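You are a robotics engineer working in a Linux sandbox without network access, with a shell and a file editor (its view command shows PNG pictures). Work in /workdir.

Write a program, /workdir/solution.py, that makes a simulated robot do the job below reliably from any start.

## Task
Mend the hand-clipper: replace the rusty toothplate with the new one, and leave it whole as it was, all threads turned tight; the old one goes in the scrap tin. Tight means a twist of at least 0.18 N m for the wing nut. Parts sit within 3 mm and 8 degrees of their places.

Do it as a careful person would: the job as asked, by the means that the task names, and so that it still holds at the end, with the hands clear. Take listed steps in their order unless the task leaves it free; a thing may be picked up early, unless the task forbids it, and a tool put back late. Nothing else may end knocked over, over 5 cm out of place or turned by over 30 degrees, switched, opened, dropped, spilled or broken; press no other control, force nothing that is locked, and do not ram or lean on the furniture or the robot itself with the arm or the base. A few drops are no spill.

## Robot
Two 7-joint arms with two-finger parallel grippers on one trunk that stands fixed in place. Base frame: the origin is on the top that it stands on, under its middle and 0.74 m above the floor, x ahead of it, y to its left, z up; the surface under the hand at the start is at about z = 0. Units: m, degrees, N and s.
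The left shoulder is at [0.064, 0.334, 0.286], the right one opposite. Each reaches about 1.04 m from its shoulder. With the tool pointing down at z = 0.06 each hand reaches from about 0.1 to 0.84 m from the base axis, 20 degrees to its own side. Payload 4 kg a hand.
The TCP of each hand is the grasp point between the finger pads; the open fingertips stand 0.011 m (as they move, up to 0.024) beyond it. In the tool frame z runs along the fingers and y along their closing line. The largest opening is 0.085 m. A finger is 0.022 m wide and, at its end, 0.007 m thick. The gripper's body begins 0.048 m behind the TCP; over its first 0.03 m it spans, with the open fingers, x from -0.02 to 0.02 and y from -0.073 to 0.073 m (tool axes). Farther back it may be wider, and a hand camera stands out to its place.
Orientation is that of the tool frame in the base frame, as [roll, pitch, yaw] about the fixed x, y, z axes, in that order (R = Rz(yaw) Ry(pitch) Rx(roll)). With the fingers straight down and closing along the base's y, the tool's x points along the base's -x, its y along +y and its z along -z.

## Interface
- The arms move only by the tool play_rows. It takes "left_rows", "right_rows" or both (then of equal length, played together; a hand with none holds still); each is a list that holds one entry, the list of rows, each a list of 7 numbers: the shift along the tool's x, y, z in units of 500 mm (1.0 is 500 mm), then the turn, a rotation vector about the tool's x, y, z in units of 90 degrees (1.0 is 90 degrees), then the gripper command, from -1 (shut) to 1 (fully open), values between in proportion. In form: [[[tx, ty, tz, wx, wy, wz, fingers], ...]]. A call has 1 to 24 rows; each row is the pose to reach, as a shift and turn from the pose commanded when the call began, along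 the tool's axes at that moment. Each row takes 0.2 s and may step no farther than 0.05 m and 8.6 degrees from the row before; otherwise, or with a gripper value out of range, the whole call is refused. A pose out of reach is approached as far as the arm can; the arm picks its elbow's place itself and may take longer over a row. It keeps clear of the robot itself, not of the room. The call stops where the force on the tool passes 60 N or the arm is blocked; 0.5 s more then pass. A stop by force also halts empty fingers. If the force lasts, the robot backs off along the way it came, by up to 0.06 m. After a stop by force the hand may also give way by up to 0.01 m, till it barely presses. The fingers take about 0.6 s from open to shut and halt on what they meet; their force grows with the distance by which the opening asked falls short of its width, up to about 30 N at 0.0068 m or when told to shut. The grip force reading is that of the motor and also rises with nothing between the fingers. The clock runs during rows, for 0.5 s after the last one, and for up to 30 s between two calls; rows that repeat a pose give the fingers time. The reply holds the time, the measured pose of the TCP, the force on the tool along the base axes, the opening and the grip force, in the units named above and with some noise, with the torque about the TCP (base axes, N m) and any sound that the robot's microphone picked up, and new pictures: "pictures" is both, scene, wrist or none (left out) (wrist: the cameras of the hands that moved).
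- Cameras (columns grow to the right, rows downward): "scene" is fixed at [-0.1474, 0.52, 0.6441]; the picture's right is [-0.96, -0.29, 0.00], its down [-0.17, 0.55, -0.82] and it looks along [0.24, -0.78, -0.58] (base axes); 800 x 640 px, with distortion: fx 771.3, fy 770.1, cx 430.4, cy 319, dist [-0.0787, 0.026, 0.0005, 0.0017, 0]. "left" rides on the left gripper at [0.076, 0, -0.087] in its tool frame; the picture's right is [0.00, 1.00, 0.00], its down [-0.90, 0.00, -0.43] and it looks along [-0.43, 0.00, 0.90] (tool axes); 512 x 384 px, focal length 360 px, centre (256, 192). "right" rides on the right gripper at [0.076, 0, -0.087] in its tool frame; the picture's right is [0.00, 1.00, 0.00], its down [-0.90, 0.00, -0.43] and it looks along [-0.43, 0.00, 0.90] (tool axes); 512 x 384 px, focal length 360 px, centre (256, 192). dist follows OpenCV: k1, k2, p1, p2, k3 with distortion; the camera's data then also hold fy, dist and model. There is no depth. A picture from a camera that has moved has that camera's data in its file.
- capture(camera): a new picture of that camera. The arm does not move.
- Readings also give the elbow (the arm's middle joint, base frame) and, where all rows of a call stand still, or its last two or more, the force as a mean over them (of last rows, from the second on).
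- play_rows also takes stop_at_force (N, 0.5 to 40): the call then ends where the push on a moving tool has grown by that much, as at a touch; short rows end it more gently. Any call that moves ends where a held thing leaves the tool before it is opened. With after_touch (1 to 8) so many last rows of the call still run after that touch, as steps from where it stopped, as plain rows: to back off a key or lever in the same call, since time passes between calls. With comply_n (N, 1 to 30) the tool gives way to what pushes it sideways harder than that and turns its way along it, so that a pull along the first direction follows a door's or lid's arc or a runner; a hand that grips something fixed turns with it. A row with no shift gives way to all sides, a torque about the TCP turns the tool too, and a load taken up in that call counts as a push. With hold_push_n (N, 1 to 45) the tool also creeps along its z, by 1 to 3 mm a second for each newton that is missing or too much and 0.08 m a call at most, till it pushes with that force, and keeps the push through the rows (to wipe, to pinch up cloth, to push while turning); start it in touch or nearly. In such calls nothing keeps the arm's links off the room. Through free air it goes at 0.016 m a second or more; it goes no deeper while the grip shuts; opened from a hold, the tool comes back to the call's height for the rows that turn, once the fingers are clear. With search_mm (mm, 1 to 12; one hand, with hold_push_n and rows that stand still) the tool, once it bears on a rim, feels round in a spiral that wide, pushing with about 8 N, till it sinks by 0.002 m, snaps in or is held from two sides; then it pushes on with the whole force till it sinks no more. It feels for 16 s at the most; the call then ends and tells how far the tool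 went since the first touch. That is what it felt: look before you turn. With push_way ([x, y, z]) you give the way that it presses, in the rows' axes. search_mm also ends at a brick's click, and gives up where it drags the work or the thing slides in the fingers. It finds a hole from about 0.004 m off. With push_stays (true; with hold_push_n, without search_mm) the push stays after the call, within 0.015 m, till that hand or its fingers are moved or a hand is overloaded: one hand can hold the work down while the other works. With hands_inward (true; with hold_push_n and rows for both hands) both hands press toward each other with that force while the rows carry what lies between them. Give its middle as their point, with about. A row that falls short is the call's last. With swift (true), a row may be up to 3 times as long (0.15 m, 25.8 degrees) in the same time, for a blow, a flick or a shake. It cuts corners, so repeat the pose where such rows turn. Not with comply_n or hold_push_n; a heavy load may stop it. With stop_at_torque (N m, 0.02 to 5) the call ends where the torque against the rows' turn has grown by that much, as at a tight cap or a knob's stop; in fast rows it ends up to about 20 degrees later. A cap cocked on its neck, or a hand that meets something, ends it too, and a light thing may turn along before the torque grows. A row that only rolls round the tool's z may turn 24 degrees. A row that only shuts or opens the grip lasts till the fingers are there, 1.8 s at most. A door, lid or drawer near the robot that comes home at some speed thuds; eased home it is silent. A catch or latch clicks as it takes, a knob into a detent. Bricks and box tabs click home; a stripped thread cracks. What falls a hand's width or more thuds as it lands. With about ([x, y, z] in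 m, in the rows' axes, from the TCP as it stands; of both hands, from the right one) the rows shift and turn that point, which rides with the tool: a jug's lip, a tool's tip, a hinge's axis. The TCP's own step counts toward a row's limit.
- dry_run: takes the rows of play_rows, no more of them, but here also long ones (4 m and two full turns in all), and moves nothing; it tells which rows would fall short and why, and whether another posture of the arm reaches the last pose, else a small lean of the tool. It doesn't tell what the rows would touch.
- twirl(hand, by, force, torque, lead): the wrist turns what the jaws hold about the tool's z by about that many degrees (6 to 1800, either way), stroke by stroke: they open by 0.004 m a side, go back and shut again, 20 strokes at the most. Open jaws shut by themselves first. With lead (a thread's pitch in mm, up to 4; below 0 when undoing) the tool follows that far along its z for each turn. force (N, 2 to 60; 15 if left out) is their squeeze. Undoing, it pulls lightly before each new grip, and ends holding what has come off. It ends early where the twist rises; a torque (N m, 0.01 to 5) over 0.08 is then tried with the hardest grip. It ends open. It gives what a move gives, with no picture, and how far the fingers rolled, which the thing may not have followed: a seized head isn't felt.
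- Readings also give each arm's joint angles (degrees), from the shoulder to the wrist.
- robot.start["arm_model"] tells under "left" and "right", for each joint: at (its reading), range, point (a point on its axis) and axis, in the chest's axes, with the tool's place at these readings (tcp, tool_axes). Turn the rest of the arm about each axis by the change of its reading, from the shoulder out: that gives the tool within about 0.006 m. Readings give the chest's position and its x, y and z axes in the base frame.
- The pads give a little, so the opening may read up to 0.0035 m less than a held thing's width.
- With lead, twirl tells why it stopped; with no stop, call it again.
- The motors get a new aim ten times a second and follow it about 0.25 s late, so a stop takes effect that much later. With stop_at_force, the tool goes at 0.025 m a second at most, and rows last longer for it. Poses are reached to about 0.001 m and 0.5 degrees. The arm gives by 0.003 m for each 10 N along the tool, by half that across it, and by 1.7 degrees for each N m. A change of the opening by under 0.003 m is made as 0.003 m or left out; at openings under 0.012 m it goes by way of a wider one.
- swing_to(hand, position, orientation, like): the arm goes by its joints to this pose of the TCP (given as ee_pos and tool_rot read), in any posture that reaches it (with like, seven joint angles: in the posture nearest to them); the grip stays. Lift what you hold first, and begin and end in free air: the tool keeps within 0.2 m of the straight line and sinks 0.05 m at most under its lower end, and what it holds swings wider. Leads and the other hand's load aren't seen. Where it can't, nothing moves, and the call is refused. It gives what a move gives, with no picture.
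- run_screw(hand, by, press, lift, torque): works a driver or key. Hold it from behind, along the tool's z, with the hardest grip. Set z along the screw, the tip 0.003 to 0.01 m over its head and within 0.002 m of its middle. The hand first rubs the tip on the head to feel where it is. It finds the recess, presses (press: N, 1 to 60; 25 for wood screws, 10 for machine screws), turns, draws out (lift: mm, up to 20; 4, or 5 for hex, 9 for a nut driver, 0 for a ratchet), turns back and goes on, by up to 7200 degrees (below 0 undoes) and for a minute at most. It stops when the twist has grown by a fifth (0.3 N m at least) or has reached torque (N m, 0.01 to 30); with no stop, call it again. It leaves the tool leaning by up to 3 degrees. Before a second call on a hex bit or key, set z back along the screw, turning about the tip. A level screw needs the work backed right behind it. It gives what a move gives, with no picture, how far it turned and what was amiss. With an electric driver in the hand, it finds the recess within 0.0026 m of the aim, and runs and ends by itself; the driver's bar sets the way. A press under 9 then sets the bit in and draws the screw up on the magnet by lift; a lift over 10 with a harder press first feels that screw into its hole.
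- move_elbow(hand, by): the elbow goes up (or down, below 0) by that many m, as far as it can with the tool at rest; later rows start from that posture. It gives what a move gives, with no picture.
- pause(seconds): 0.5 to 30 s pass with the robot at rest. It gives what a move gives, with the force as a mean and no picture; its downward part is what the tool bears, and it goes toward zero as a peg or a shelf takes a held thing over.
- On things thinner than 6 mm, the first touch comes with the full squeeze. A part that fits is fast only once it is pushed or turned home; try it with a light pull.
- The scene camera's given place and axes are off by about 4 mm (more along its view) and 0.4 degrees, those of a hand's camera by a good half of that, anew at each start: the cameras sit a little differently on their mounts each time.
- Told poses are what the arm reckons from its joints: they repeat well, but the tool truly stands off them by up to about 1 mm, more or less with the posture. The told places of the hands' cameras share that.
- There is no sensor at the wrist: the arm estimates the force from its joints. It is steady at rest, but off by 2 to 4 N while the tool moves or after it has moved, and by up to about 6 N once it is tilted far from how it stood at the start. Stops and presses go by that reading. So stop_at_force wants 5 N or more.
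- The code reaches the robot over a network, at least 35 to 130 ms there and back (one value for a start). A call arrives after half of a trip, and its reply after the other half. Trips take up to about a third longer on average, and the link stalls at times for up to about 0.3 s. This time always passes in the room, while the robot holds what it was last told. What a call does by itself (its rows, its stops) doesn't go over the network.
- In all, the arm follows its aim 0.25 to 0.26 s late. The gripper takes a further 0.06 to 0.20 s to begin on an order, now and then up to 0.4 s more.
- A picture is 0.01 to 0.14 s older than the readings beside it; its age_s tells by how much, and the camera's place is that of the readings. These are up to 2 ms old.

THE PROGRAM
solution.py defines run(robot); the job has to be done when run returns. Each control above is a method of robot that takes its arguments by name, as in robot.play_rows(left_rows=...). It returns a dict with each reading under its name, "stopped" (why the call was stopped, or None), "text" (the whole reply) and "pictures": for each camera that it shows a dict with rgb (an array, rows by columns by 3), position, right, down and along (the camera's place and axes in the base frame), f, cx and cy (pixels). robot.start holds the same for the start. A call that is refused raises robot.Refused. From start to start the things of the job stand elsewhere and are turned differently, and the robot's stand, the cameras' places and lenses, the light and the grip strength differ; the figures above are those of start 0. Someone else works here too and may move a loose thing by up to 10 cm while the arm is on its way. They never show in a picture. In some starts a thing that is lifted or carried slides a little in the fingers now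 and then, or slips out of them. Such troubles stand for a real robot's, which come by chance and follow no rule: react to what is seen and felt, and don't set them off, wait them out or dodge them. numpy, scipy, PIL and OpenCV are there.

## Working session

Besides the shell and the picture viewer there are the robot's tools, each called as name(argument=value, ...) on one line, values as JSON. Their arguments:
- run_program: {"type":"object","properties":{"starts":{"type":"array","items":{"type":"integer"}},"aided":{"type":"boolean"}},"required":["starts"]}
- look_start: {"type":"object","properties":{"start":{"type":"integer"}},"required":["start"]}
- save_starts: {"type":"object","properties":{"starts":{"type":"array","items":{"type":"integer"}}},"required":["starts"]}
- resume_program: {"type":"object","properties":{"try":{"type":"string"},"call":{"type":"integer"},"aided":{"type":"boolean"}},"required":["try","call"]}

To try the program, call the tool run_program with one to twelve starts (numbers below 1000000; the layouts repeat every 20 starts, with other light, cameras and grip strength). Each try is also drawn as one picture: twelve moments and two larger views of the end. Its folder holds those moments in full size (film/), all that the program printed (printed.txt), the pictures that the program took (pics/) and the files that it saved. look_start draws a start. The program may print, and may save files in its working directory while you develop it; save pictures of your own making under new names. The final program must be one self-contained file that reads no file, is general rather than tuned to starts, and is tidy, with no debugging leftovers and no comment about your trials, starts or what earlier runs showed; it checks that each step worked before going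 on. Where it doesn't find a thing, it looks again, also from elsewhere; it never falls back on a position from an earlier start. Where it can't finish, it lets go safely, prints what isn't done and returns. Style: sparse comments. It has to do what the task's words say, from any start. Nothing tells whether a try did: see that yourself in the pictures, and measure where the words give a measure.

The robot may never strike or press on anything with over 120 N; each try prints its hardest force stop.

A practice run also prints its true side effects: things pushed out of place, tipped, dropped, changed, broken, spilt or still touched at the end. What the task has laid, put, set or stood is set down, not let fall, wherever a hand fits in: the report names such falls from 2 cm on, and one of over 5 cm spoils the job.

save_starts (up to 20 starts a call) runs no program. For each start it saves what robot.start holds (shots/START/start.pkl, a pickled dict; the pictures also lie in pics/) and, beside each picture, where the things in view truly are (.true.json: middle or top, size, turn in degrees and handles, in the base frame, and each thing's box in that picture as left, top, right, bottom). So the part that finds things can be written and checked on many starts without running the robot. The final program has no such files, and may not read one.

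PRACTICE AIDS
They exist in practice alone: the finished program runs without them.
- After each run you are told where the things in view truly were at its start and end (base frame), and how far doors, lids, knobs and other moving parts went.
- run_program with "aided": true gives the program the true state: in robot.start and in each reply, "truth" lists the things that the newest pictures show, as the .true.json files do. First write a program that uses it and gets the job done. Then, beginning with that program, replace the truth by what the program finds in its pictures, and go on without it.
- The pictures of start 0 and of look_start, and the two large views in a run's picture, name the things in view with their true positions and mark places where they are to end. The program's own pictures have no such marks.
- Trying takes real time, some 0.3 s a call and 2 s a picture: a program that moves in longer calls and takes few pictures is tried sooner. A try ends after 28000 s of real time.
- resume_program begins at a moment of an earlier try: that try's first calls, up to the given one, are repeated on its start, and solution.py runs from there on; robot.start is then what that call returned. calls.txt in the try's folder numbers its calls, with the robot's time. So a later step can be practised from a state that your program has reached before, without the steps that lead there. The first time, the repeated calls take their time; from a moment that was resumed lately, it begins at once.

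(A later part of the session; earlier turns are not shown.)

run_program(starts=[170,171,172,173,174,175,176,177,178,179,180,182], aided=true)

```text
start 170: the program ran to its end; ended at 1086 s after 623 calls; force stops 0; side effects: none; picture: runs/052_start170/film.png
truly, at the start (base frame, m): new toothplate middle [0.049, 0.157, 0.007], turned -25.0 degrees; thumb handle middle [0.122, -0.079, 0.044], turned 0.0 degrees; finger lever middle [0.153, -0.074, 0.047], turned 0.0 degrees; head cover middle [0.14, -0.016, 0.051], turned 0.0 degrees; brass washer middle [0.14, -0.015, 0.066], turned 0.0 degrees; wing nut middle [0.14, -0.015, 0.079], turned 0.0 degrees; rusty toothplate middle [0.14, 0.007, 0.042], turned 0.0 degrees; scrap tin top [0.198, 0.152, 0.004], turned -37.0 degrees; clipper leaflet middle [0.445, -0.134, 0.133], turned -93.0 degrees
truly, at the end (base frame, m): new toothplate middle [0.139, 0.006, 0.042], turned 0.0 degrees; thumb handle middle [0.122, -0.08, 0.044], turned 1.0 degrees; finger lever middle [0.152, -0.074, 0.047], turned -1.0 degrees; head cover middle [0.14, -0.017, 0.051], turned 0.0 degrees; brass washer middle [0.14, -0.015, 0.065], turned -73.0 degrees; wing nut middle [0.14, -0.015, 0.079], turned -59.0 degrees; rusty toothplate middle [0.198, 0.152, 0.011], turned 0.0 degrees; scrap tin top [0.198, 0.152, 0.004], turned -37.0 degrees; scrap tin middle [0.198, 0.152, 0.012], turned -37.0 degrees; clipper leaflet middle [0.445, -0.134, 0.133], turned -93.0 degrees; brass thumb nut middle [-0.04, -0.315, 0.007], turned -89.0 degrees
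lay the finger lever aside: forced
pick up the finger lever: the finger lever is not where it was
put on the washer: forced
The clipper is mended.
steps 50

start 171: the program ran to its end; ended at 856 s after 565 calls; force stops 0; side effects: none; picture: runs/052_start171/film.png
truly, at the start (base frame, m): new toothplate middle [0.168, -0.099, 0.007], turned 103.0 degrees; thumb handle middle [0.222, -0.279, 0.044], turned 0.0 degrees; finger lever middle [0.253, -0.274, 0.047], turned 0.0 degrees; coil spring middle [0.24, -0.235, 0.05], turned 0.0 degrees; head cover middle [0.24, -0.216, 0.051], turned 0.0 degrees; brass washer middle [0.24, -0.215, 0.066], turned 0.0 degrees; wing nut middle [0.24, -0.215, 0.079], turned 0.0 degrees; scrap tin top [0.248, 0.017, 0.004], turned 151.0 degrees; clipper leaflet middle [0.536, -0.256, 0.133], turned -86.0 degrees; scrap tin middle [0.248, 0.017, 0.012], turned 151.0 degrees
truly, at the end (base frame, m): thumb handle middle [0.222, -0.28, 0.044], turned 0.0 degrees; finger lever middle [0.252, -0.274, 0.047], turned -1.0 degrees; coil spring middle [0.24, -0.236, 0.05], turned 179.0 degrees; head cover middle [0.24, -0.216, 0.051], turned 0.0 degrees; brass washer middle [0.241, -0.216, 0.065], turned -9.0 degrees; wing nut middle [0.24, -0.215, 0.079], turned 84.0 degrees; rusty toothplate middle [0.248, 0.016, 0.011], turned 0.0 degrees; scrap tin top [0.248, 0.017, 0.004], turned 151.0 degrees; clipper leaflet middle [0.536, -0.256, 0.133], turned -86.0 degrees; scrap tin middle [0.248, 0.017, 0.012], turned 151.0 degrees
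pick up the thumb handle: the thumb handle is not where it was
put on the finger lever: forced
The clipper is mended.
steps 42

start 172: the program ran to its end; ended at 1056 s after 616 calls; force stops 0; side effects: none; picture: runs/052_start172/film.png
truly, at the start (base frame, m): new toothplate middle [0.294, -0.041, 0.007], turned 70.0 degrees; thumb handle middle [0.272, -0.279, 0.044], turned 0.0 degrees; finger lever middle [0.303, -0.274, 0.047], turned 0.0 degrees; head cover middle [0.29, -0.216, 0.051], turned 0.0 degrees; brass washer middle [0.29, -0.215, 0.066], turned 0.0 degrees; wing nut middle [0.29, -0.215, 0.079], turned 0.0 degrees; rusty toothplate middle [0.29, -0.193, 0.042], turned 0.0 degrees; scrap tin top [0.32, 0.055, 0.004], turned -90.0 degrees; clipper leaflet middle [0.516, -0.324, 0.133], turned -82.0 degrees; scrap tin middle [0.32, 0.055, 0.012], turned -90.0 degrees
truly, at the end (base frame, m): new toothplate middle [0.29, -0.193, 0.042], turned -1.0 degrees; thumb handle middle [0.272, -0.28, 0.044], turned 1.0 degrees; finger lever middle [0.303, -0.274, 0.047], turned -1.0 degrees; head cover middle [0.29, -0.217, 0.051], turned 0.0 degrees; brass washer middle [0.291, -0.216, 0.065], turned 8.0 degrees; wing nut middle [0.29, -0.215, 0.079], turned 69.0 degrees; rusty toothplate middle [0.32, 0.061, 0.011], turned 0.0 degrees; scrap tin top [0.32, 0.055, 0.004], turned -90.0 degrees; clipper leaflet middle [0.517, -0.324, 0.133], turned -82.0 degrees; scrap tin middle [0.32, 0.055, 0.012], turned -90.0 degrees; brass thumb nut middle [0.11, -0.515, 0.007], turned -89.0 degrees
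lay the thumb handle aside: forced
put on the finger lever: forced
The clipper is mended.
steps 46

start 173: the program ran to its end; ended at 1129 s after 597 calls; force stops 0; side effects: hc cover is still touched; picture: runs/052_start173/film.png
truly, at the start (base frame, m): new toothplate middle [0.148, -0.063, 0.007], turned -156.0 degrees; thumb handle middle [0.272, -0.229, 0.044], turned 0.0 degrees; finger lever middle [0.303, -0.224, 0.047], turned 0.0 degrees; head cover middle [0.29, -0.166, 0.051], turned 0.0 degrees; brass washer middle [0.29, -0.165, 0.066], turned 0.0 degrees; wing nut middle [0.29, -0.165, 0.079], turned 0.0 degrees; rusty toothplate middle [0.29, -0.143, 0.042], turned 0.0 degrees; scrap tin top [0.258, 0.106, 0.004], turned 92.0 degrees; clipper leaflet middle [0.51, -0.105, 0.133], turned -94.0 degrees; scrap tin middle [0.258, 0.106, 0.012], turned 92.0 degrees
truly, at the end (base frame, m): new toothplate middle [0.291, -0.143, 0.042], turned 0.0 degrees; thumb handle middle [0.271, -0.23, 0.043], turned 0.0 degrees; finger lever middle [0.303, -0.224, 0.047], turned -1.0 degrees; coil spring middle [0.289, -0.187, 0.05], turned -1.0 degrees; head cover middle [0.26, -0.044, 0.1], turned -17.0 degrees; brass washer middle [0.188, -0.164, 0.004], turned 0.0 degrees; wing nut middle [0.281, -0.056, 0.01], turned 159.0 degrees; rusty toothplate middle [0.26, 0.132, 0.011], turned 1.0 degrees; scrap tin top [0.258, 0.106, 0.004], turned 92.0 degrees; scrap tin middle [0.258, 0.106, 0.012], turned 92.0 degrees; clipper leaflet middle [0.51, -0.105, 0.133], turned -94.0 degrees; clamp disc middle [0.34, 0.38, 0.008], turned -90.0 degrees
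lay the finger lever aside: forced
put the rusty toothplate in the tin: forced
pick up the rusty toothplate: the rusty toothplate is not where it was
pick up the finger lever: the finger lever is not where it was
   SLIP at [ 311.  -102.1  105.6] t 617.9
put on the head cover: it slipped out of the fingers
pick up the head cover: the fingers met something beside the head cover
pick up the wing nut: the wing nut is not where it was
find the wing nut: the wing nut is not to be seen
pick up the head cover: the fingers met something beside the head cover
pick up the head cover: the head cover was hard to get at
lay the head cover aside: the head cover did not come down as it should
lay the head cover aside: the head cover did not come down as it should
stopped at 43

start 174: the program ran to its end; ended at 963 s after 624 calls; force stops 0; side effects: none; picture: runs/052_start174/film.png
truly, at the start (base frame, m): new toothplate middle [0.175, -0.148, 0.007], turned 138.0 degrees; thumb handle middle [0.272, -0.229, 0.044], turned 0.0 degrees; finger lever middle [0.303, -0.224, 0.047], turned 0.0 degrees; head cover middle [0.29, -0.166, 0.051], turned 0.0 degrees; brass washer middle [0.29, -0.165, 0.066], turned 0.0 degrees; wing nut middle [0.29, -0.165, 0.079], turned 0.0 degrees; rusty toothplate middle [0.29, -0.143, 0.042], turned 0.0 degrees; scrap tin top [0.296, -0.04, 0.004], turned -89.0 degrees; clipper leaflet middle [0.512, -0.259, 0.133], turned -75.0 degrees; scrap tin middle [0.296, -0.04, 0.012], turned -89.0 degrees
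truly, at the end (base frame, m): new toothplate middle [0.289, -0.143, 0.042], turned 0.0 degrees; thumb handle middle [0.272, -0.23, 0.044], turned 0.0 degrees; finger lever middle [0.302, -0.224, 0.047], turned -1.0 degrees; head cover middle [0.289, -0.166, 0.051], turned 0.0 degrees; brass washer middle [0.29, -0.164, 0.065], turned -7.0 degrees; wing nut middle [0.29, -0.165, 0.079], turned 79.0 degrees; rusty toothplate middle [0.293, -0.042, 0.014], turned -58.0 degrees; scrap tin top [0.296, -0.04, 0.004], turned -89.0 degrees; scrap tin middle [0.296, -0.04, 0.012], turned -89.0 degrees; clipper leaflet middle [0.512, -0.259, 0.133], turned -75.0 degrees
put the rusty toothplate in the tin: forced
put on the thumb handle: the thumb handle does not go home
put on the finger lever: forced
pick up the washer: the washer is not where it was
The clipper is mended.
steps 46

start 175: the program ran to its end; ended at 831 s after 522 calls; force stops 0; side effects: none; picture: runs/052_start175/film.png
truly, at the start (base frame, m): new toothplate middle [0.065, -0.181, 0.007], turned -29.0 degrees; thumb handle middle [0.222, -0.279, 0.044], turned 0.0 degrees; finger lever middle [0.253, -0.274, 0.047], turned 0.0 degrees; head cover middle [0.24, -0.216, 0.051], turned 0.0 degrees; brass washer middle [0.24, -0.215, 0.066], turned 0.0 degrees; wing nut middle [0.24, -0.215, 0.079], turned 0.0 degrees; rusty toothplate middle [0.24, -0.193, 0.042], turned 0.0 degrees; scrap tin top [0.27, 0.055, 0.004], turned -90.0 degrees; clipper leaflet middle [0.421, -0.243, 0.133], turned -94.0 degrees; scrap tin middle [0.27, 0.055, 0.012], turned -90.0 degrees
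truly, at the end (base frame, m): new toothplate middle [0.24, -0.193, 0.042], turned 1.0 degrees; thumb handle middle [0.222, -0.28, 0.044], turned 0.0 degrees; finger lever middle [0.253, -0.275, 0.047], turned -1.0 degrees; head cover middle [0.24, -0.216, 0.051], turned 0.0 degrees; brass washer middle [0.24, -0.216, 0.065], turned -6.0 degrees; wing nut middle [0.24, -0.215, 0.079], turned 66.0 degrees; rusty toothplate middle [0.27, 0.059, 0.011], turned 0.0 degrees; scrap tin top [0.27, 0.055, 0.004], turned -90.0 degrees; clipper leaflet middle [0.421, -0.243, 0.133], turned -94.0 degrees; scrap tin middle [0.27, 0.055, 0.012], turned -90.0 degrees
lay the finger lever aside: forced
pick up the new toothplate: the new toothplate is not where it was
lay the new toothplate aside: forced
The clipper is mended.
steps 37

start 176: the program ran to its end; ended at 1236 s after 710 calls; force stops 0; side effects: none; picture: runs/052_start176/film.png
truly, at the start (base frame, m): new toothplate middle [0.301, -0.064, 0.007], turned -4.0 degrees; thumb handle middle [0.222, -0.229, 0.044], turned 0.0 degrees; finger lever middle [0.253, -0.224, 0.047], turned 0.0 degrees; head cover middle [0.24, -0.166, 0.051], turned 0.0 degrees; brass washer middle [0.24, -0.165, 0.066], turned 0.0 degrees; wing nut middle [0.24, -0.165, 0.079], turned 0.0 degrees; rusty toothplate middle [0.24, -0.143, 0.042], turned 0.0 degrees; scrap tin top [0.27, 0.105, 0.004], turned -90.0 degrees; clipper leaflet middle [0.546, -0.275, 0.133], turned -90.0 degrees; scrap tin middle [0.27, 0.105, 0.012], turned -90.0 degrees
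truly, at the end (base frame, m): new toothplate middle [0.241, -0.143, 0.042], turned 0.0 degrees; thumb handle middle [0.222, -0.23, 0.044], turned 0.0 degrees; finger lever middle [0.252, -0.225, 0.047], turned -1.0 degrees; head cover middle [0.24, -0.166, 0.051], turned 0.0 degrees; brass washer middle [0.24, -0.166, 0.065], turned -18.0 degrees; wing nut middle [0.24, -0.165, 0.079], turned -120.0 degrees; rusty toothplate middle [0.271, 0.104, 0.011], turned -3.0 degrees; scrap tin top [0.27, 0.105, 0.004], turned -90.0 degrees; clipper leaflet middle [0.546, -0.275, 0.133], turned -90.0 degrees; scrap tin middle [0.27, 0.105, 0.012], turned -90.0 degrees
   SLIP at [ 238.9 -165.7  106. ] t 263.8
take off the head cover: it slipped out of the fingers
   SLIP at [ 167.5 -148.1  104.5] t 299.2
lay the head cover aside: it slipped out of the fingers
lay the finger lever aside: forced
   SLIP at [ 261.9 -244.3   65.2] t 479.0
pick up the spring: it slipped out of the fingers
pick up the finger lever: there is no free way
put the rusty toothplate in the tin: forced
pick up the finger lever: the finger lever is not where it was
put on the head cover: the head cover does not go home
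The clipper is mended.
steps 57

start 177: the program ran to its end; ended at 1107 s after 701 calls; force stops 0; side effects: none; picture: runs/052_start177/film.png
truly, at the start (base frame, m): new toothplate middle [0.127, -0.225, 0.007], turned 157.0 degrees; thumb handle middle [0.222, -0.229, 0.044], turned 0.0 degrees; finger lever middle [0.253, -0.224, 0.047], turned 0.0 degrees; head cover middle [0.24, -0.166, 0.051], turned 0.0 degrees; brass washer middle [0.24, -0.165, 0.066], turned 0.0 degrees; wing nut middle [0.24, -0.165, 0.079], turned 0.0 degrees; rusty toothplate middle [0.24, -0.143, 0.042], turned 0.0 degrees; scrap tin top [0.22, 0.104, 0.004], turned 20.0 degrees; clipper leaflet middle [0.429, -0.283, 0.133], turned -90.0 degrees
truly, at the end (base frame, m): new toothplate middle [0.241, -0.144, 0.042], turned -1.0 degrees; thumb handle middle [0.222, -0.23, 0.044], turned 1.0 degrees; finger lever middle [0.253, -0.224, 0.047], turned 0.0 degrees; head cover middle [0.241, -0.167, 0.051], turned 0.0 degrees; brass washer middle [0.24, -0.166, 0.065], turned 6.0 degrees; wing nut middle [0.24, -0.165, 0.079], turned 102.0 degrees; rusty toothplate middle [0.22, 0.103, 0.011], turned 0.0 degrees; scrap tin top [0.22, 0.104, 0.004], turned 20.0 degrees; clipper leaflet middle [0.429, -0.283, 0.133], turned -90.0 degrees; scrap tin middle [0.22, 0.104, 0.012], turned 20.0 degrees
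pick up the new toothplate: the new toothplate was not between the fingers
pick up the new toothplate: the new toothplate is not where it was
pick up the new toothplate: the new toothplate was hard to get at
find the new toothplate: there is no free way
put on the new toothplate: forced
put on the finger lever: forced
turn over the finger lever: there is no free way
The clipper is mended.
steps 52

start 178: the program ran to its end; ended at 1131 s after 694 calls; force stops 0; side effects: none; picture: runs/052_start178/film.png
truly, at the start (base frame, m): new toothplate middle [0.122, 0.06, 0.007], turned -51.0 degrees; thumb handle middle [0.222, -0.179, 0.044], turned 0.0 degrees; finger lever middle [0.253, -0.174, 0.047], turned 0.0 degrees; head cover middle [0.24, -0.116, 0.051], turned 0.0 degrees; brass washer middle [0.24, -0.115, 0.066], turned 0.0 degrees; wing nut middle [0.24, -0.115, 0.079], turned 0.0 degrees; rusty toothplate middle [0.24, -0.093, 0.042], turned 0.0 degrees; scrap tin top [0.312, 0.003, 0.004], turned -83.0 degrees; clipper leaflet middle [0.529, -0.204, 0.133], turned -96.0 degrees; scrap tin middle [0.312, 0.003, 0.012], turned -83.0 degrees
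truly, at the end (base frame, m): new toothplate middle [0.241, -0.093, 0.042], turned 0.0 degrees; thumb handle middle [0.223, -0.18, 0.044], turned 0.0 degrees; finger lever middle [0.254, -0.173, 0.047], turned 0.0 degrees; head cover middle [0.24, -0.116, 0.051], turned 0.0 degrees; brass washer middle [0.24, -0.116, 0.065], turned 13.0 degrees; wing nut middle [0.24, -0.115, 0.079], turned 64.0 degrees; rusty toothplate middle [0.311, 0.003, 0.011], turned 11.0 degrees; scrap tin top [0.312, 0.003, 0.004], turned -83.0 degrees; scrap tin middle [0.312, 0.003, 0.012], turned -83.0 degrees; clipper leaflet middle [0.529, -0.204, 0.133], turned -96.0 degrees
lay the head cover aside: forced
   SLIP at [426.6 184.7  56.5] t 370.0
lay the head cover aside: it slipped out of the fingers
   SLIP at [265.2 -63.7 100.9] t 450.0
put the rusty toothplate in the tin: it slipped out of the fingers
pick up the rusty toothplate: the rusty toothplate was not between the fingers
put on the finger lever: forced
The clipper is mended.
steps 54

start 179: the program ran to its end; ended at 1049 s after 643 calls; force stops 0; side effects: none; picture: runs/052_start179/film.png
truly, at the start (base frame, m): new toothplate middle [0.129, -0.015, 0.007], turned 58.0 degrees; thumb handle middle [0.122, -0.179, 0.044], turned 0.0 degrees; finger lever middle [0.153, -0.174, 0.047], turned 0.0 degrees; head cover middle [0.14, -0.116, 0.051], turned 0.0 degrees; brass washer middle [0.14, -0.115, 0.066], turned 0.0 degrees; wing nut middle [0.14, -0.115, 0.079], turned 0.0 degrees; rusty toothplate middle [0.14, -0.093, 0.042], turned 0.0 degrees; clipper leaflet middle [0.386, -0.095, 0.133], turned -104.0 degrees
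truly, at the end (base frame, m): new toothplate middle [0.14, -0.094, 0.042], turned -1.0 degrees; thumb handle middle [0.122, -0.18, 0.044], turned 1.0 degrees; finger lever middle [0.153, -0.173, 0.047], turned 0.0 degrees; head cover middle [0.14, -0.116, 0.051], turned 0.0 degrees; brass washer middle [0.14, -0.116, 0.065], turned 131.0 degrees; wing nut middle [0.14, -0.115, 0.079], turned -91.0 degrees; rusty toothplate middle [0.128, 0.158, 0.011], turned 20.0 degrees; scrap tin top [0.129, 0.155, 0.004], turned -56.0 degrees; clipper leaflet middle [0.386, -0.095, 0.133], turned -104.0 degrees; scrap tin middle [0.129, 0.155, 0.012], turned -56.0 degrees; brass thumb nut middle [-0.04, -0.415, 0.007], turned -89.0 degrees
put on the finger lever: forced
put on the head cover: forced
   SLIP at [ 159.7 -103.   117.2] t 771.5
put on the washer: it slipped out of the fingers
The clipper is mended.
steps 49

start 180: the program ran to its end; ended at 913 s after 546 calls; force stops 0; side effects: none; picture: runs/052_start180/film.png
truly, at the start (base frame, m): new toothplate middle [0.013, -0.177, 0.007], turned 26.0 degrees; thumb handle middle [0.172, -0.229, 0.044], turned 0.0 degrees; finger lever middle [0.203, -0.224, 0.047], turned 0.0 degrees; head cover middle [0.19, -0.166, 0.051], turned 0.0 degrees; brass washer middle [0.19, -0.165, 0.066], turned 0.0 degrees; wing nut middle [0.19, -0.165, 0.079], turned 0.0 degrees; rusty toothplate middle [0.19, -0.143, 0.042], turned 0.0 degrees; scrap tin top [0.165, 0.03, 0.004], turned 38.0 degrees; clipper leaflet middle [0.452, -0.205, 0.133], turned -101.0 degrees
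truly, at the end (base frame, m): thumb handle middle [0.172, -0.23, 0.044], turned 0.0 degrees; finger lever middle [0.203, -0.224, 0.047], turned -1.0 degrees; head cover middle [0.19, -0.166, 0.051], turned 0.0 degrees; brass washer middle [0.191, -0.165, 0.065], turned -9.0 degrees; wing nut middle [0.19, -0.165, 0.079], turned 100.0 degrees; rusty toothplate middle [0.164, 0.028, 0.011], turned 0.0 degrees; scrap tin top [0.165, 0.03, 0.004], turned 38.0 degrees; clipper leaflet middle [0.452, -0.205, 0.133], turned -101.0 degrees; scrap tin middle [0.165, 0.03, 0.012], turned 38.0 degrees; brass thumb nut middle [0.01, -0.465, 0.007], turned -89.0 degrees
lay the head cover aside: forced
lay the finger lever aside: forced
   SLIP at [ 174.8 -212.9  108.1] t 386.8
take off the thumb handle: it slipped out of the fingers
The clipper is mended.
steps 35

start 182: the program ran to its end; ended at 622 s after 276 calls; force stops 0; side effects: none; picture: runs/052_start182/film.png
truly, at the start (base frame, m): new toothplate middle [0.06, 0.218, 0.007], turned 164.0 degrees; thumb handle middle [0.122, -0.129, 0.044], turned 0.0 degrees; finger lever middle [0.153, -0.124, 0.047], turned 0.0 degrees; head cover middle [0.14, -0.066, 0.051], turned 0.0 degrees; brass washer middle [0.14, -0.065, 0.066], turned 0.0 degrees; wing nut middle [0.14, -0.065, 0.079], turned 0.0 degrees; rusty toothplate middle [0.14, -0.043, 0.042], turned 0.0 degrees; scrap tin top [0.189, 0.138, 0.004], turned -82.0 degrees; clipper leaflet middle [0.308, -0.239, 0.133], turned -91.0 degrees; scrap tin middle [0.189, 0.138, 0.012], turned -82.0 degrees
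truly, at the end (base frame, m): new toothplate middle [0.06, 0.218, 0.007], turned 164.0 degrees; thumb handle middle [0.122, -0.129, 0.043], turned 0.0 degrees; finger lever middle [0.153, -0.124, 0.047], turned 0.0 degrees; head cover middle [0.14, -0.066, 0.051], turned 0.0 degrees; brass washer middle [0.14, -0.065, 0.066], turned 0.0 degrees; wing nut middle [0.09, 0.006, 0.006], turned 74.0 degrees; rusty toothplate middle [0.14, -0.043, 0.042], turned 0.0 degrees; scrap tin top [0.189, 0.138, 0.004], turned -82.0 degrees; scrap tin middle [0.189, 0.138, 0.012], turned -82.0 degrees; clipper leaflet middle [0.308, -0.239, 0.133], turned -91.0 degrees; brass thumb nut middle [-0.04, -0.365, 0.007], turned -89.0 degrees
lay the wing nut aside: forced
pick up the wing nut: the wing nut was hard to get at
pick up the wing nut: the wing nut was hard to get at
pick up the wing nut: the wing nut was hard to get at
pick up the wing nut: the wing nut was hard to get at
pick up the wing nut: the wing nut was hard to get at
pick up the wing nut: the wing nut lies where the fingers do not get at it
pick up the wing nut: the wing nut lies where the fingers do not get at it
pick up the wing nut: the wing nut lies where the fingers do not get at it
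pick up the wing nut: the wing nut lies where the fingers do not get at it
Not done: pick up the wing nut, and what follows it.
steps 23
```

```bash
cd /workdir; F='grep -v None.at\|block.0\|askew\|comes_off\|press.#'; echo == 177; awk '/^13 /{f=1} /^20 /{f=0} f' runs/052_start177/log.txt | $F | cut -c1-210; echo == 173; awk '/put on the head cover/{f=1} f' runs/052_start173/log.txt | $F | cut -c1-230
```

```text
== 177
13 pick up the new toothplate | call 191 t 335 cpu 44
   t337 choose_grip #37 new toothplate (134.4 -205.5 -35.0 y157.0 t0.0) w85.3 (129.2 -217.7 31.7 y-113.0 t168.0)   pinch 11.6 lean [-11.04   4.69   0.  ]
   t340 spot #38 new toothplate (134.6 -205.9 -35.0 y157.3 t0.0) w85.3 True  score 0.61
   t340 choose_grip #38 new toothplate (134.6 -205.9 -35.0 y157.3 t0.0) w85.3 (129.5 -218.2 31.7 y-112.7 t168.0)   pinch 11.6 lean [-11.07   4.64   0.  ]
   TROUBLE Trouble('the new toothplate was not between the fingers') call 206 at (128.3 -217.8 62.1 y-112.0 t168.0) lution.py", line 1325, in shut
14 pick up the new toothplate | call 208 t 357 cpu 44
   t358 choose_grip #38 new toothplate (134.6 -205.9 -35.0 y157.3 t0.0) w36.0 (129.5 -218.2 31.7 y-112.7 t168.0)   pinch 11.6 lean [-11.07   4.64   0.  ]
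   t360 spot #39 new toothplate (134.6 -205.9 -35.0 y157.3 t0.0) w85.3 False  score 0.02
   TROUBLE Trouble('the new toothplate is not where it was') call 211 at (129.5 -218.2 77.0 y-112.8 t168.2) lution.py", line 1045, in miss
15 find the new toothplate | call 213 t 364 cpu 45
      discern #43 new toothplate [ 142.55 -289.01    8.  ] 40.358430550805 score 0.63 cpu 2 [ 140.56 -292.75    7.43] yaw 149 tilt 0 ([0.141, -0.293, 0.007], 149.0, 0, [0.0, 0.015])
   t373 recover #43 new toothplate (151.1 -274.6 -35.0 y149.4 t0.0) w85.3 None   fitted False astray False
16 pick up the new toothplate | call 222 t 373 cpu 47
      play {'stop_at_force': 5} touch at [ 150.3 -290.7   37. ] goal [ 148.66 -290.65   29.37] F [ 0.3 -1.5  0.6] tq [0.15 0.   0.08] q7 -150.9 []
   t390 make_room #43 new toothplate (151.1 -274.6 -35.0 y149.4 t0.0) w0.0 True  
   TROUBLE Trouble('the new toothplate was hard to get at') call 229 at (151.4 -254.6 63.8 y105.5 t148.1) lution.py", line 1045, in miss
17 find the new toothplate | call 231 t 394 cpu 51
   TROUBLE Trouble('there is no free way') call 233 at (171.5 -220.1 124.3 y105.7 t147.9) ution.py", line 961, in travel
18 find the new toothplate | call 235 t 400 cpu 52
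      discern #47 new toothplate [ 138.91 -254.69    8.  ] 40.358430550805 score 0.63 cpu 2 [ 141.4  -258.42    7.64] yaw 149 tilt 1 ([0.141, -0.258, 0.007], 149.0, 0, [0.0, 0.015])
   t460 recover #47 new toothplate (152.2 -240.5 -35.0 y149.3 t0.0) w85.3 None   fitted False astray False
19 pick up the new toothplate | call 261 t 460 cpu 54
   t463 choose_grip #47 new toothplate (152.2 -240.5 -35.0 y149.3 t0.0) w85.3 (150.7 -261.0 32.1 y149.3 t158.0)   pinch 10.1 lean [11.22 18.92  0.  ]
   t466 spot #48 new toothplate (151.5 -239.2 -35.0 y149.4 t0.0) w21.8 True  score 0.63
   t466 choose_grip #48 new toothplate (151.5 -239.2 -35.0 y149.4 t0.0) w21.8 (150.1 -259.7 32.1 y149.4 t158.0)   pinch 10.1 lean [11.21 18.93  0.  ]
   t474 pick #49 new toothplate (150.9 -238.4 -22.7 y149.7 t0.1) w9.9 None  score 0.63
== 173
28 put on the head cover | call 369 t 614 cpu 102
   TROUBLE Slipped('it slipped out of the fingers') call 371 at (311.0 -102.1 105.6 y101.1 t179.5) olution.py", line 586, in play
   truth [('head cover', [0.318, -0.069, 0.016], -17.0, 13, [0.0, 0.031])]
29 find the head cover | call 374 t 621 cpu 102
      discern #80 head cover [320.07 -68.64   8.  ] 52.31825960572117 score 0.71 cpu 2 [317.78 -70.29  16.41] yaw -17 tilt 13 ([0.318, -0.069, 0.016], -17.0, 13, [0.0, 0.031])
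   t633 recover #80 head cover (307.1 -65.7 -33.8 y-17.5 t13.1) w84.7 None   fitted False astray True
30 pick up the head cover | call 385 t 633 cpu 105
   t636 choose_grip #80 head cover (307.1 -65.7 -33.8 y-17.5 t13.1) w84.7 (322.9 -70.1 36.7 y76.7 t166.9)   pinch 42.8 lean [ 3.49 12.68  0.  ]
   t638 spot #81 head cover (307.1 -65.6 -33.8 y-17.5 t13.1) w84.7 True  score 0.70
   t638 choose_grip #81 head cover (307.1 -65.6 -33.8 y-17.5 t13.1) w84.7 (322.9 -70.0 36.7 y76.6 t166.9)   pinch 42.8 lean [ 3.51 12.67  0.  ]
      play {'stop_at_force': 8} touch at [324.2 -70.3  42.9] goal [322.92 -69.98  36.65] F [-1.   3.1  1.8] tq [-0.45 -0.03  0.18] q7 -106.7 []
   TROUBLE Trouble('the fingers met something beside the head cover') call 391 at (324.2 -70.0 73.0 y77.1 t167.0) on.py", line 1319, in approach
31 find the wing nut | call 393 t 646 cpu 105
      discern #85 wing nut [316.07 -76.22   8.  ] 33.27156260422189 score 0.30 cpu 25 [289.57 -55.48  12.91] yaw 98 tilt 72 ([0.293, -0.06, 0.014], 165.0, 62, [-0.006, 0.033])
      discern #88 wing nut [284.71 -55.97   9.3 ] 130 score 0.49 cpu 60 [ 289.63 -141.15   58.68] yaw -102 tilt 89 ([0.293, -0.06, 0.014], 165.0, 62, [-0.006, 0.033])
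   t688 recover #88 wing nut (296.6 -220.1 56.5 y-101.9 t89.0) w84.7 None   fitted False astray True
32 find the head cover | call 408 t 688 cpu 192
      discern #92 head cover [318.25 -75.1    8.  ] 52.31825960572117 score 0.71 cpu 2 [317.66 -70.15  15.85] yaw -17 tilt 14 ([0.318, -0.069, 0.016], -17.0, 13, [0.0, 0.031])
   t728 recover #92 head cover (306.4 -65.1 -33.6 y-17.3 t13.9) w84.7 None   fitted False astray True
33 pick up the wing nut | call 417 t 728 cpu 195
   t732 choose_grip #92 wing nut (296.6 -220.1 56.5 y-101.9 t89.0) w84.7 (284.6 -140.8 74.3 y-117.9 t162.4)   pinch 14 lean [ -3.66 -17.24   0.  ]
   t735 spot #93 wing nut (296.6 -220.1 56.5 y-101.9 t89.0) w84.7 False  score 0.21
   TROUBLE Trouble('the wing nut is not where it was') call 420 at (285.0 -141.0 118.4 y-117.2 t162.4) lution.py", line 1045, in miss
34 find the wing nut | call 422 t 738 cpu 197
      discern #97 wing nut [316.47 -65.57   8.  ] 33.27156260422189 score 0.34 cpu 12 [292.68 -60.9   12.93] yaw 165 tilt 64 ([0.293, -0.06, 0.014], 165.0, 62, [-0.006, 0.033])
      discern #100 wing nut [ 289.63 -141.15   20.  ] 130 score 0.39 cpu 50 [ 297.09 -141.86   41.66] yaw 56 tilt 95 ([0.293, -0.06, 0.014], 165.0, 62, [-0.006, 0.033])
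      discern #111 wing nut [316.39 -75.17   8.  ] 33.27156260422189 score 0.31 cpu 17 [290.98 -62.17  22.59] yaw -69 tilt 92 ([0.293, -0.06, 0.014], 165.0, 62, [-0.006, 0.033])
      discern #114 wing nut [ 414.57 -118.63    8.  ] 33.27156260422189 score 0.32 cpu 9 [ 418.85 -149.39    5.87] yaw 174 tilt 130 ([0.293, -0.06, 0.014], 165.0, 62, [-0.006, 0.033])
      discern #117 wing nut [422.37 -13.04   8.  ] 33.27156260422189 score 0.23 cpu 5 [431.73 -10.17   7.55] yaw 111 tilt 113 ([0.293, -0.06, 0.014], 165.0, 62, [-0.006, 0.033])
      discern #120 wing nut [ 493.04 -380.41    8.  ] 33.27156260422189 score 0.00 cpu 0 ([0.293, -0.06, 0.014], 165.0, 62, [-0.006, 0.033])
      discern #123 wing nut [545.43 130.85   8.  ] 33.27156260422189 score 0.00 cpu 1 ([0.293, -0.06, 0.014], 165.0, 62, [-0.006, 0.033])
      discern #126 wing nut [ 289.79 -210.98   30.  ] 130 score 0.37 cpu 55 [ 307.69 -147.77   37.64] yaw 78 tilt 166 ([0.293, -0.06, 0.014], 165.0, 62, [-0.006, 0.033])
   t991 find_tin #129  w84.7 False  
      discern #129 wing nut [259.1  101.63  -0.  ] 80 score 0.27 cpu 42 [229.76  57.61  17.3 ] yaw -149 tilt 103 ([0.293, -0.06, 0.014], 165.0, 62, [-0.006, 0.033])
   TROUBLE Trouble('the wing nut is not to be seen') call 522 at (238.6 106.6 116.0 y-155.0 t179.9) ion.py", line 1229, in recover
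35 find the head cover | call 524 t 1023 cpu 402
      discern #133 head cover [318.38 -75.81   8.  ] 52.31825960572117 score 0.73 cpu 2 [317.62 -70.17  15.6 ] yaw -17 tilt 14 ([0.318, -0.069, 0.016], -17.0, 13, [0.0, 0.031])
   t1034 recover #133 head cover (306.4 -65.3 -33.6 y-17.5 t13.8) w84.7 None   fitted False astray True
36 pick up the head cover | call 533 t 1034 cpu 405
   t1037 choose_grip #133 head cover (306.4 -65.3 -33.6 y-17.5 t13.8) w84.7 (323.0 -70.1 36.7 y-105.0 t166.2)   pinch 42.8 lean [ 3.85 13.22  0.  ]
   t1040 spot #134 head cover (306.1 -65.4 -33.6 y-17.1 t13.8) w84.7 True  score 0.71
   t1040 choose_grip #134 head cover (306.1 -65.4 -33.6 y-17.1 t13.8) w84.7 (322.7 -70.1 36.7 y-104.7 t166.2)   pinch 42.8 lean [ 3.78 13.24  0.  ]
      play {'stop_at_force': 8} touch at [323.5 -71.2  43. ] goal [322.66 -70.08  36.72] F [-1.   1.   2.1] tq [-0.2  -0.23  0.03] q7 49.8 []
   TROUBLE Trouble('the fingers met something beside the head cover') call 539 at (323.9 -71.2 72.0 y-105.3 t166.4) on.py", line 1319, in approach
37 find the head cover | call 541 t 1049 cpu 405
      discern #138 head cover [316.41 -70.     8.  ] 52.31825960572117 score 0.73 cpu 3 [317.61 -69.9   15.78] yaw -17 tilt 13 ([0.317, -0.069, 0.016], -17.0, 13, [0.0, 0.031])
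   t1060 recover #138 head cover (307.0 -65.4 -33.9 y-17.5 t13.0) w84.7 None   fitted False astray True
38 pick up the head cover | call 551 t 1060 cpu 409
      play {'stop_at_force': 5} touch at [317.8 -69.8  52.6] goal [317.61 -69.9   47.95] F [-0.8  2.2  2. ] tq [-0.35  0.02  0.28] q7 -91.9 []
   t1077 make_room #138 head cover (307.0 -65.4 -33.9 y-17.5 t13.0) w0.0 True  
   TROUBLE Trouble('the head cover was hard to get at') call 559 at (318.1 -34.8 80.3 y45.0 t179.9) lution.py", line 1045, in miss
39 find the head cover | call 561 t 1081 cpu 410
      discern #142 head cover [313.48 -43.12   8.  ] 52.31825960572117 score 0.65 cpu 3 [318.67 -40.46  16.01] yaw -17 tilt 10 ([0.318, -0.039, 0.016], -17.0, 10, [0.0, 0.032])
   t1094 recover #142 head cover (316.3 -47.4 -34.6 y-17.0 t10.0) w84.7 None   fitted False astray True
40 pick up the head cover | call 572 t 1094 cpu 414
   t1098 choose_grip #142 head cover (316.3 -47.4 -34.6 y-17.0 t10.0) w84.7 (320.3 -35.5 36.7 y70.3 t170.0)   pinch 42.8 lean [-9.49  3.15  0.  ]
   t1099 spot #143 head cover (316.5 -46.9 -34.6 y-17.0 t10.0) w84.7 True  score 0.77
   t1099 choose_grip #143 head cover (316.5 -46.9 -34.6 y-17.0 t10.0) w84.7 (320.4 -35.0 36.7 y70.3 t170.0)   pinch 42.8 lean [-9.49  3.15  0.  ]
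   t1110 pick #144 head cover (317.2 -46.8 -1.2 y-17.7 t9.9) w42.7 None  score 0.65
41 lay the head cover aside | call 583 t 1110 cpu 414
   t1111 parking #144 head cover (317.1 -46.9 -1.8 y-17.7 t9.9) w42.7 (320.5 -42.5 -40.0 y-17.7 t0.0)  
      regard #145 head cover still 0.77 slid 0.77 d [-0.02 -0.01  0.01] [-0.01  0.07 -0.05]  true-est [0.2 0.5 0.2] tilt 0
      play {'stop_at_force': 5} touch at [321.6 -43.2  41.6] goal [320.28 -42.47  25.34] F [ 0.5 -0.6  1.4] tq [0.07 0.   0.25] q7 48.5 []
   TROUBLE Trouble('the head cover did not come down as it should') call 589 at (321.0 -42.3 61.3 y116.5 t179.5) on.py", line 1504, in set_down
42 lay the head cover aside | call 590 t 1119 cpu 415
   t1120 parking #145 head cover (321.1 -42.7 48.5 y-17.8 t0.3) w42.7 (260.5 -42.5 -40.0 y-17.7 t0.0)  
      regard #146 head cover still 0.72 slid 0.72 d [-0.02 -0.03  0.02] [-0.02  0.08 -0.08]  true-est [-0.5  0.6  0.3] tilt 0
      play {'stop_at_force': 5} touch at [260.6 -42.7  41.5] goal [260.28 -42.47  25.34] F [-0.5  1.8  2.9] tq [-0.13  0.07  0.11] q7 40.5 []
   TROUBLE Trouble('the head cover did not come down as it should') call 596 at (260.9 -42.5 61.5 y116.5 t179.5) on.py", line 1504, in set_down
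```

```bash
cd /workdir; F='grep -v None.at\|block.0\|askew\|comes_off\|press.#'; echo == 182; awk '/^2 /{f=1} /^16 /{f=0} f' runs/052_start182/log.txt | $F | cut -c1-210
```

```text
== 182
2 lay the wing nut aside | call 88 t 222 cpu 40
   t223 parking #14 wing nut (141.0 -64.5 20.7 y-179.9 t0.0) w13.2 (212.0 40.0 -70.0 y-179.9 t0.0)  
   PLAN {'lever': 1, 'nut': 1}
   FORCED wing nut 1 9 [165.  -29.1 159.7]
   TROUBLE Slipped('forced') call 90 at (165.0 -29.1 159.7 y-53.0 t179.8) ion.py", line 2007, in _playF1
   truth [('wing nut', [0.098, 0.0, 0.006], 61.0, 117, [-0.004, 0.017])]
3 find the wing nut | call 93 t 226 cpu 40
      discern #19 wing nut [100.27   0.83   8.  ] 33.27156260422189 score 0.51 cpu 15 [98.55  0.5   6.24] yaw -118 tilt 116 ([0.098, 0.0, 0.006], 61.0, 117, [-0.004, 0.017])
   t242 recover #19 wing nut (160.9 -34.0 41.1 y-118.2 t116.1) w85.3 None   fitted False astray True
4 pick up the wing nut | call 106 t 242 cpu 56
      play {'stop_at_force': 5} touch at [108.7   0.4  40.5] goal [104.71   0.5   33.7 ] F [ 1.8 -0.2  0.1] tq [ 0.2  0.3 -0.1] q7 130.2 []
   t273 make_room #19 wing nut (160.9 -34.0 41.1 y-118.2 t116.1) w0.0 True  
   TROUBLE Trouble('the wing nut was hard to get at') call 113 at (126.3 30.5 68.7 y-0.2 t148.3) lution.py", line 1045, in miss
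5 find the wing nut | call 115 t 277 cpu 59
      discern #23 wing nut [98.55  0.5   6.29] 130 score 0.54 cpu 49 [98.03  1.35  7.37] yaw 63 tilt 115 ([0.097, 0.001, 0.006], 63.0, 117, [-0.004, 0.017])
   t294 recover #23 wing nut (162.2 -31.6 39.4 y63.0 t114.6) w85.3 None   fitted False astray True
6 pick up the wing nut | call 128 t 294 cpu 109
      play {'stop_at_force': 5} touch at [107.5   1.5  40.8] goal [104.2    1.35  33.65] F [ 1.8 -0.6  0.2] tq [ 0.2   0.34 -0.05] q7 124.2 []
   t346 make_room #23 wing nut (162.2 -31.6 39.4 y63.0 t114.6) w0.0 True  
   TROUBLE Trouble('the wing nut was hard to get at') call 140 at (124.9 31.6 68.6 y0.3 t148.2) lution.py", line 1045, in miss
7 find the wing nut | call 142 t 350 cpu 112
      discern #27 wing nut [98.03  1.35  6.38] 130 score 0.50 cpu 54 [99.57  3.66  7.57] yaw 84 tilt 88 ([0.099, 0.003, 0.007], 71.0, 90, [-0.005, 0.018])
   t367 recover #27 wing nut (174.0 -23.5 5.1 y84.4 t88.3) w84.8 None   fitted False astray True
8 pick up the wing nut | call 155 t 367 cpu 168
      play {'stop_at_force': 5} touch at [109.3   5.7  39.3] goal [105.52   5.26  31.59] F [1.2 0.3 0.4] tq [0.09 0.25 0.06] q7 -15.0 []
   t414 make_room #27 wing nut (174.0 -23.5 5.1 y84.4 t88.3) w0.0 True  
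   TROUBLE Trouble('the wing nut was hard to get at') call 163 at (126.6 36.4 67.1 y-165.0 t148.4) lution.py", line 1045, in miss
9 find the wing nut | call 165 t 418 cpu 171
      discern #31 wing nut [93.93  5.37  8.  ] 33.27156260422189 score 0.58 cpu 2 [92.79  5.1   6.87] yaw 71 tilt 115 ([0.092, 0.005, 0.006], 71.0, 117, [-0.004, 0.017])
   t431 recover #31 wing nut (160.9 -18.5 39.5 y70.6 t114.7) w84.8 None   fitted False astray True
10 pick up the wing nut | call 176 t 431 cpu 174
      play {'stop_at_force': 5} touch at [103.6   4.6  38. ] goal [101.5    5.1   32.06] F [ 1.6 -0.1 -0.7] tq [ 0.19  0.41 -0.11] q7 66.0 []
   t454 make_room #31 wing nut (160.9 -18.5 39.5 y70.6 t114.7) w0.0 True  
   TROUBLE Trouble('the wing nut was hard to get at') call 187 at (128.4 30.1 66.8 y-90.7 t148.2) lution.py", line 1045, in miss
11 find the wing nut | call 189 t 458 cpu 178
      discern #35 wing nut [99.24  8.41  8.  ] 33.27156260422189 score 0.56 cpu 3 [95.8   6.17  7.36] yaw 91 tilt 89 ([0.096, 0.006, 0.007], 75.0, 90, [-0.005, 0.018])
   t469 recover #35 wing nut (172.2 -14.9 6.5 y91.0 t89.4) w84.8 None   fitted False astray True
12 pick up the wing nut | call 198 t 469 cpu 182
      play {'stop_at_force': 5} touch at [106.5   6.3  36. ] goal [104.51   6.17  29.85] F [2.2 1.4 0.7] tq [-0.07  0.52  0.08] q7 -96.1 []
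   t490 make_room #35 wing nut (172.2 -14.9 6.5 y91.0 t89.4) w0.0 True  
   TROUBLE Trouble('the wing nut was hard to get at') call 207 at (131.5 31.2 63.3 y89.6 t148.2) lution.py", line 1045, in miss
13 find the wing nut | call 209 t 494 cpu 185
      discern #39 wing nut [89.82  6.66  8.  ] 33.27156260422189 score 0.58 cpu 3 [90.24  5.92  6.69] yaw -101 tilt 115 ([0.09, 0.006, 0.006], 74.0, 117, [-0.004, 0.017])
   t504 recover #39 wing nut (160.2 -11.1 39.6 y-101.1 t114.8) w85.3 None   fitted False astray True
14 pick up the wing nut | call 218 t 504 cpu 189
   t508 make_room #39 wing nut (160.2 -11.1 39.6 y-101.1 t114.8) w85.3 False  
   TROUBLE Trouble('the wing nut lies where the fingers do not get at it') call 219 at (122.5 -51.2 104.2 y119.1 t155.5) py", line 1293, in choose_grip
15 find the wing nut | call 221 t 515 cpu 193
      discern #43 wing nut [93.2   7.76  8.  ] 33.27156260422189 score 0.56 cpu 3 [90.12  6.16  6.82] yaw 75 tilt 115 ([0.09, 0.006, 0.006], 74.0, 117, [-0.004, 0.017])
   t535 recover #43 wing nut (159.3 -13.6 39.7 y75.3 t114.9) w85.3 None   fitted False astray True
```

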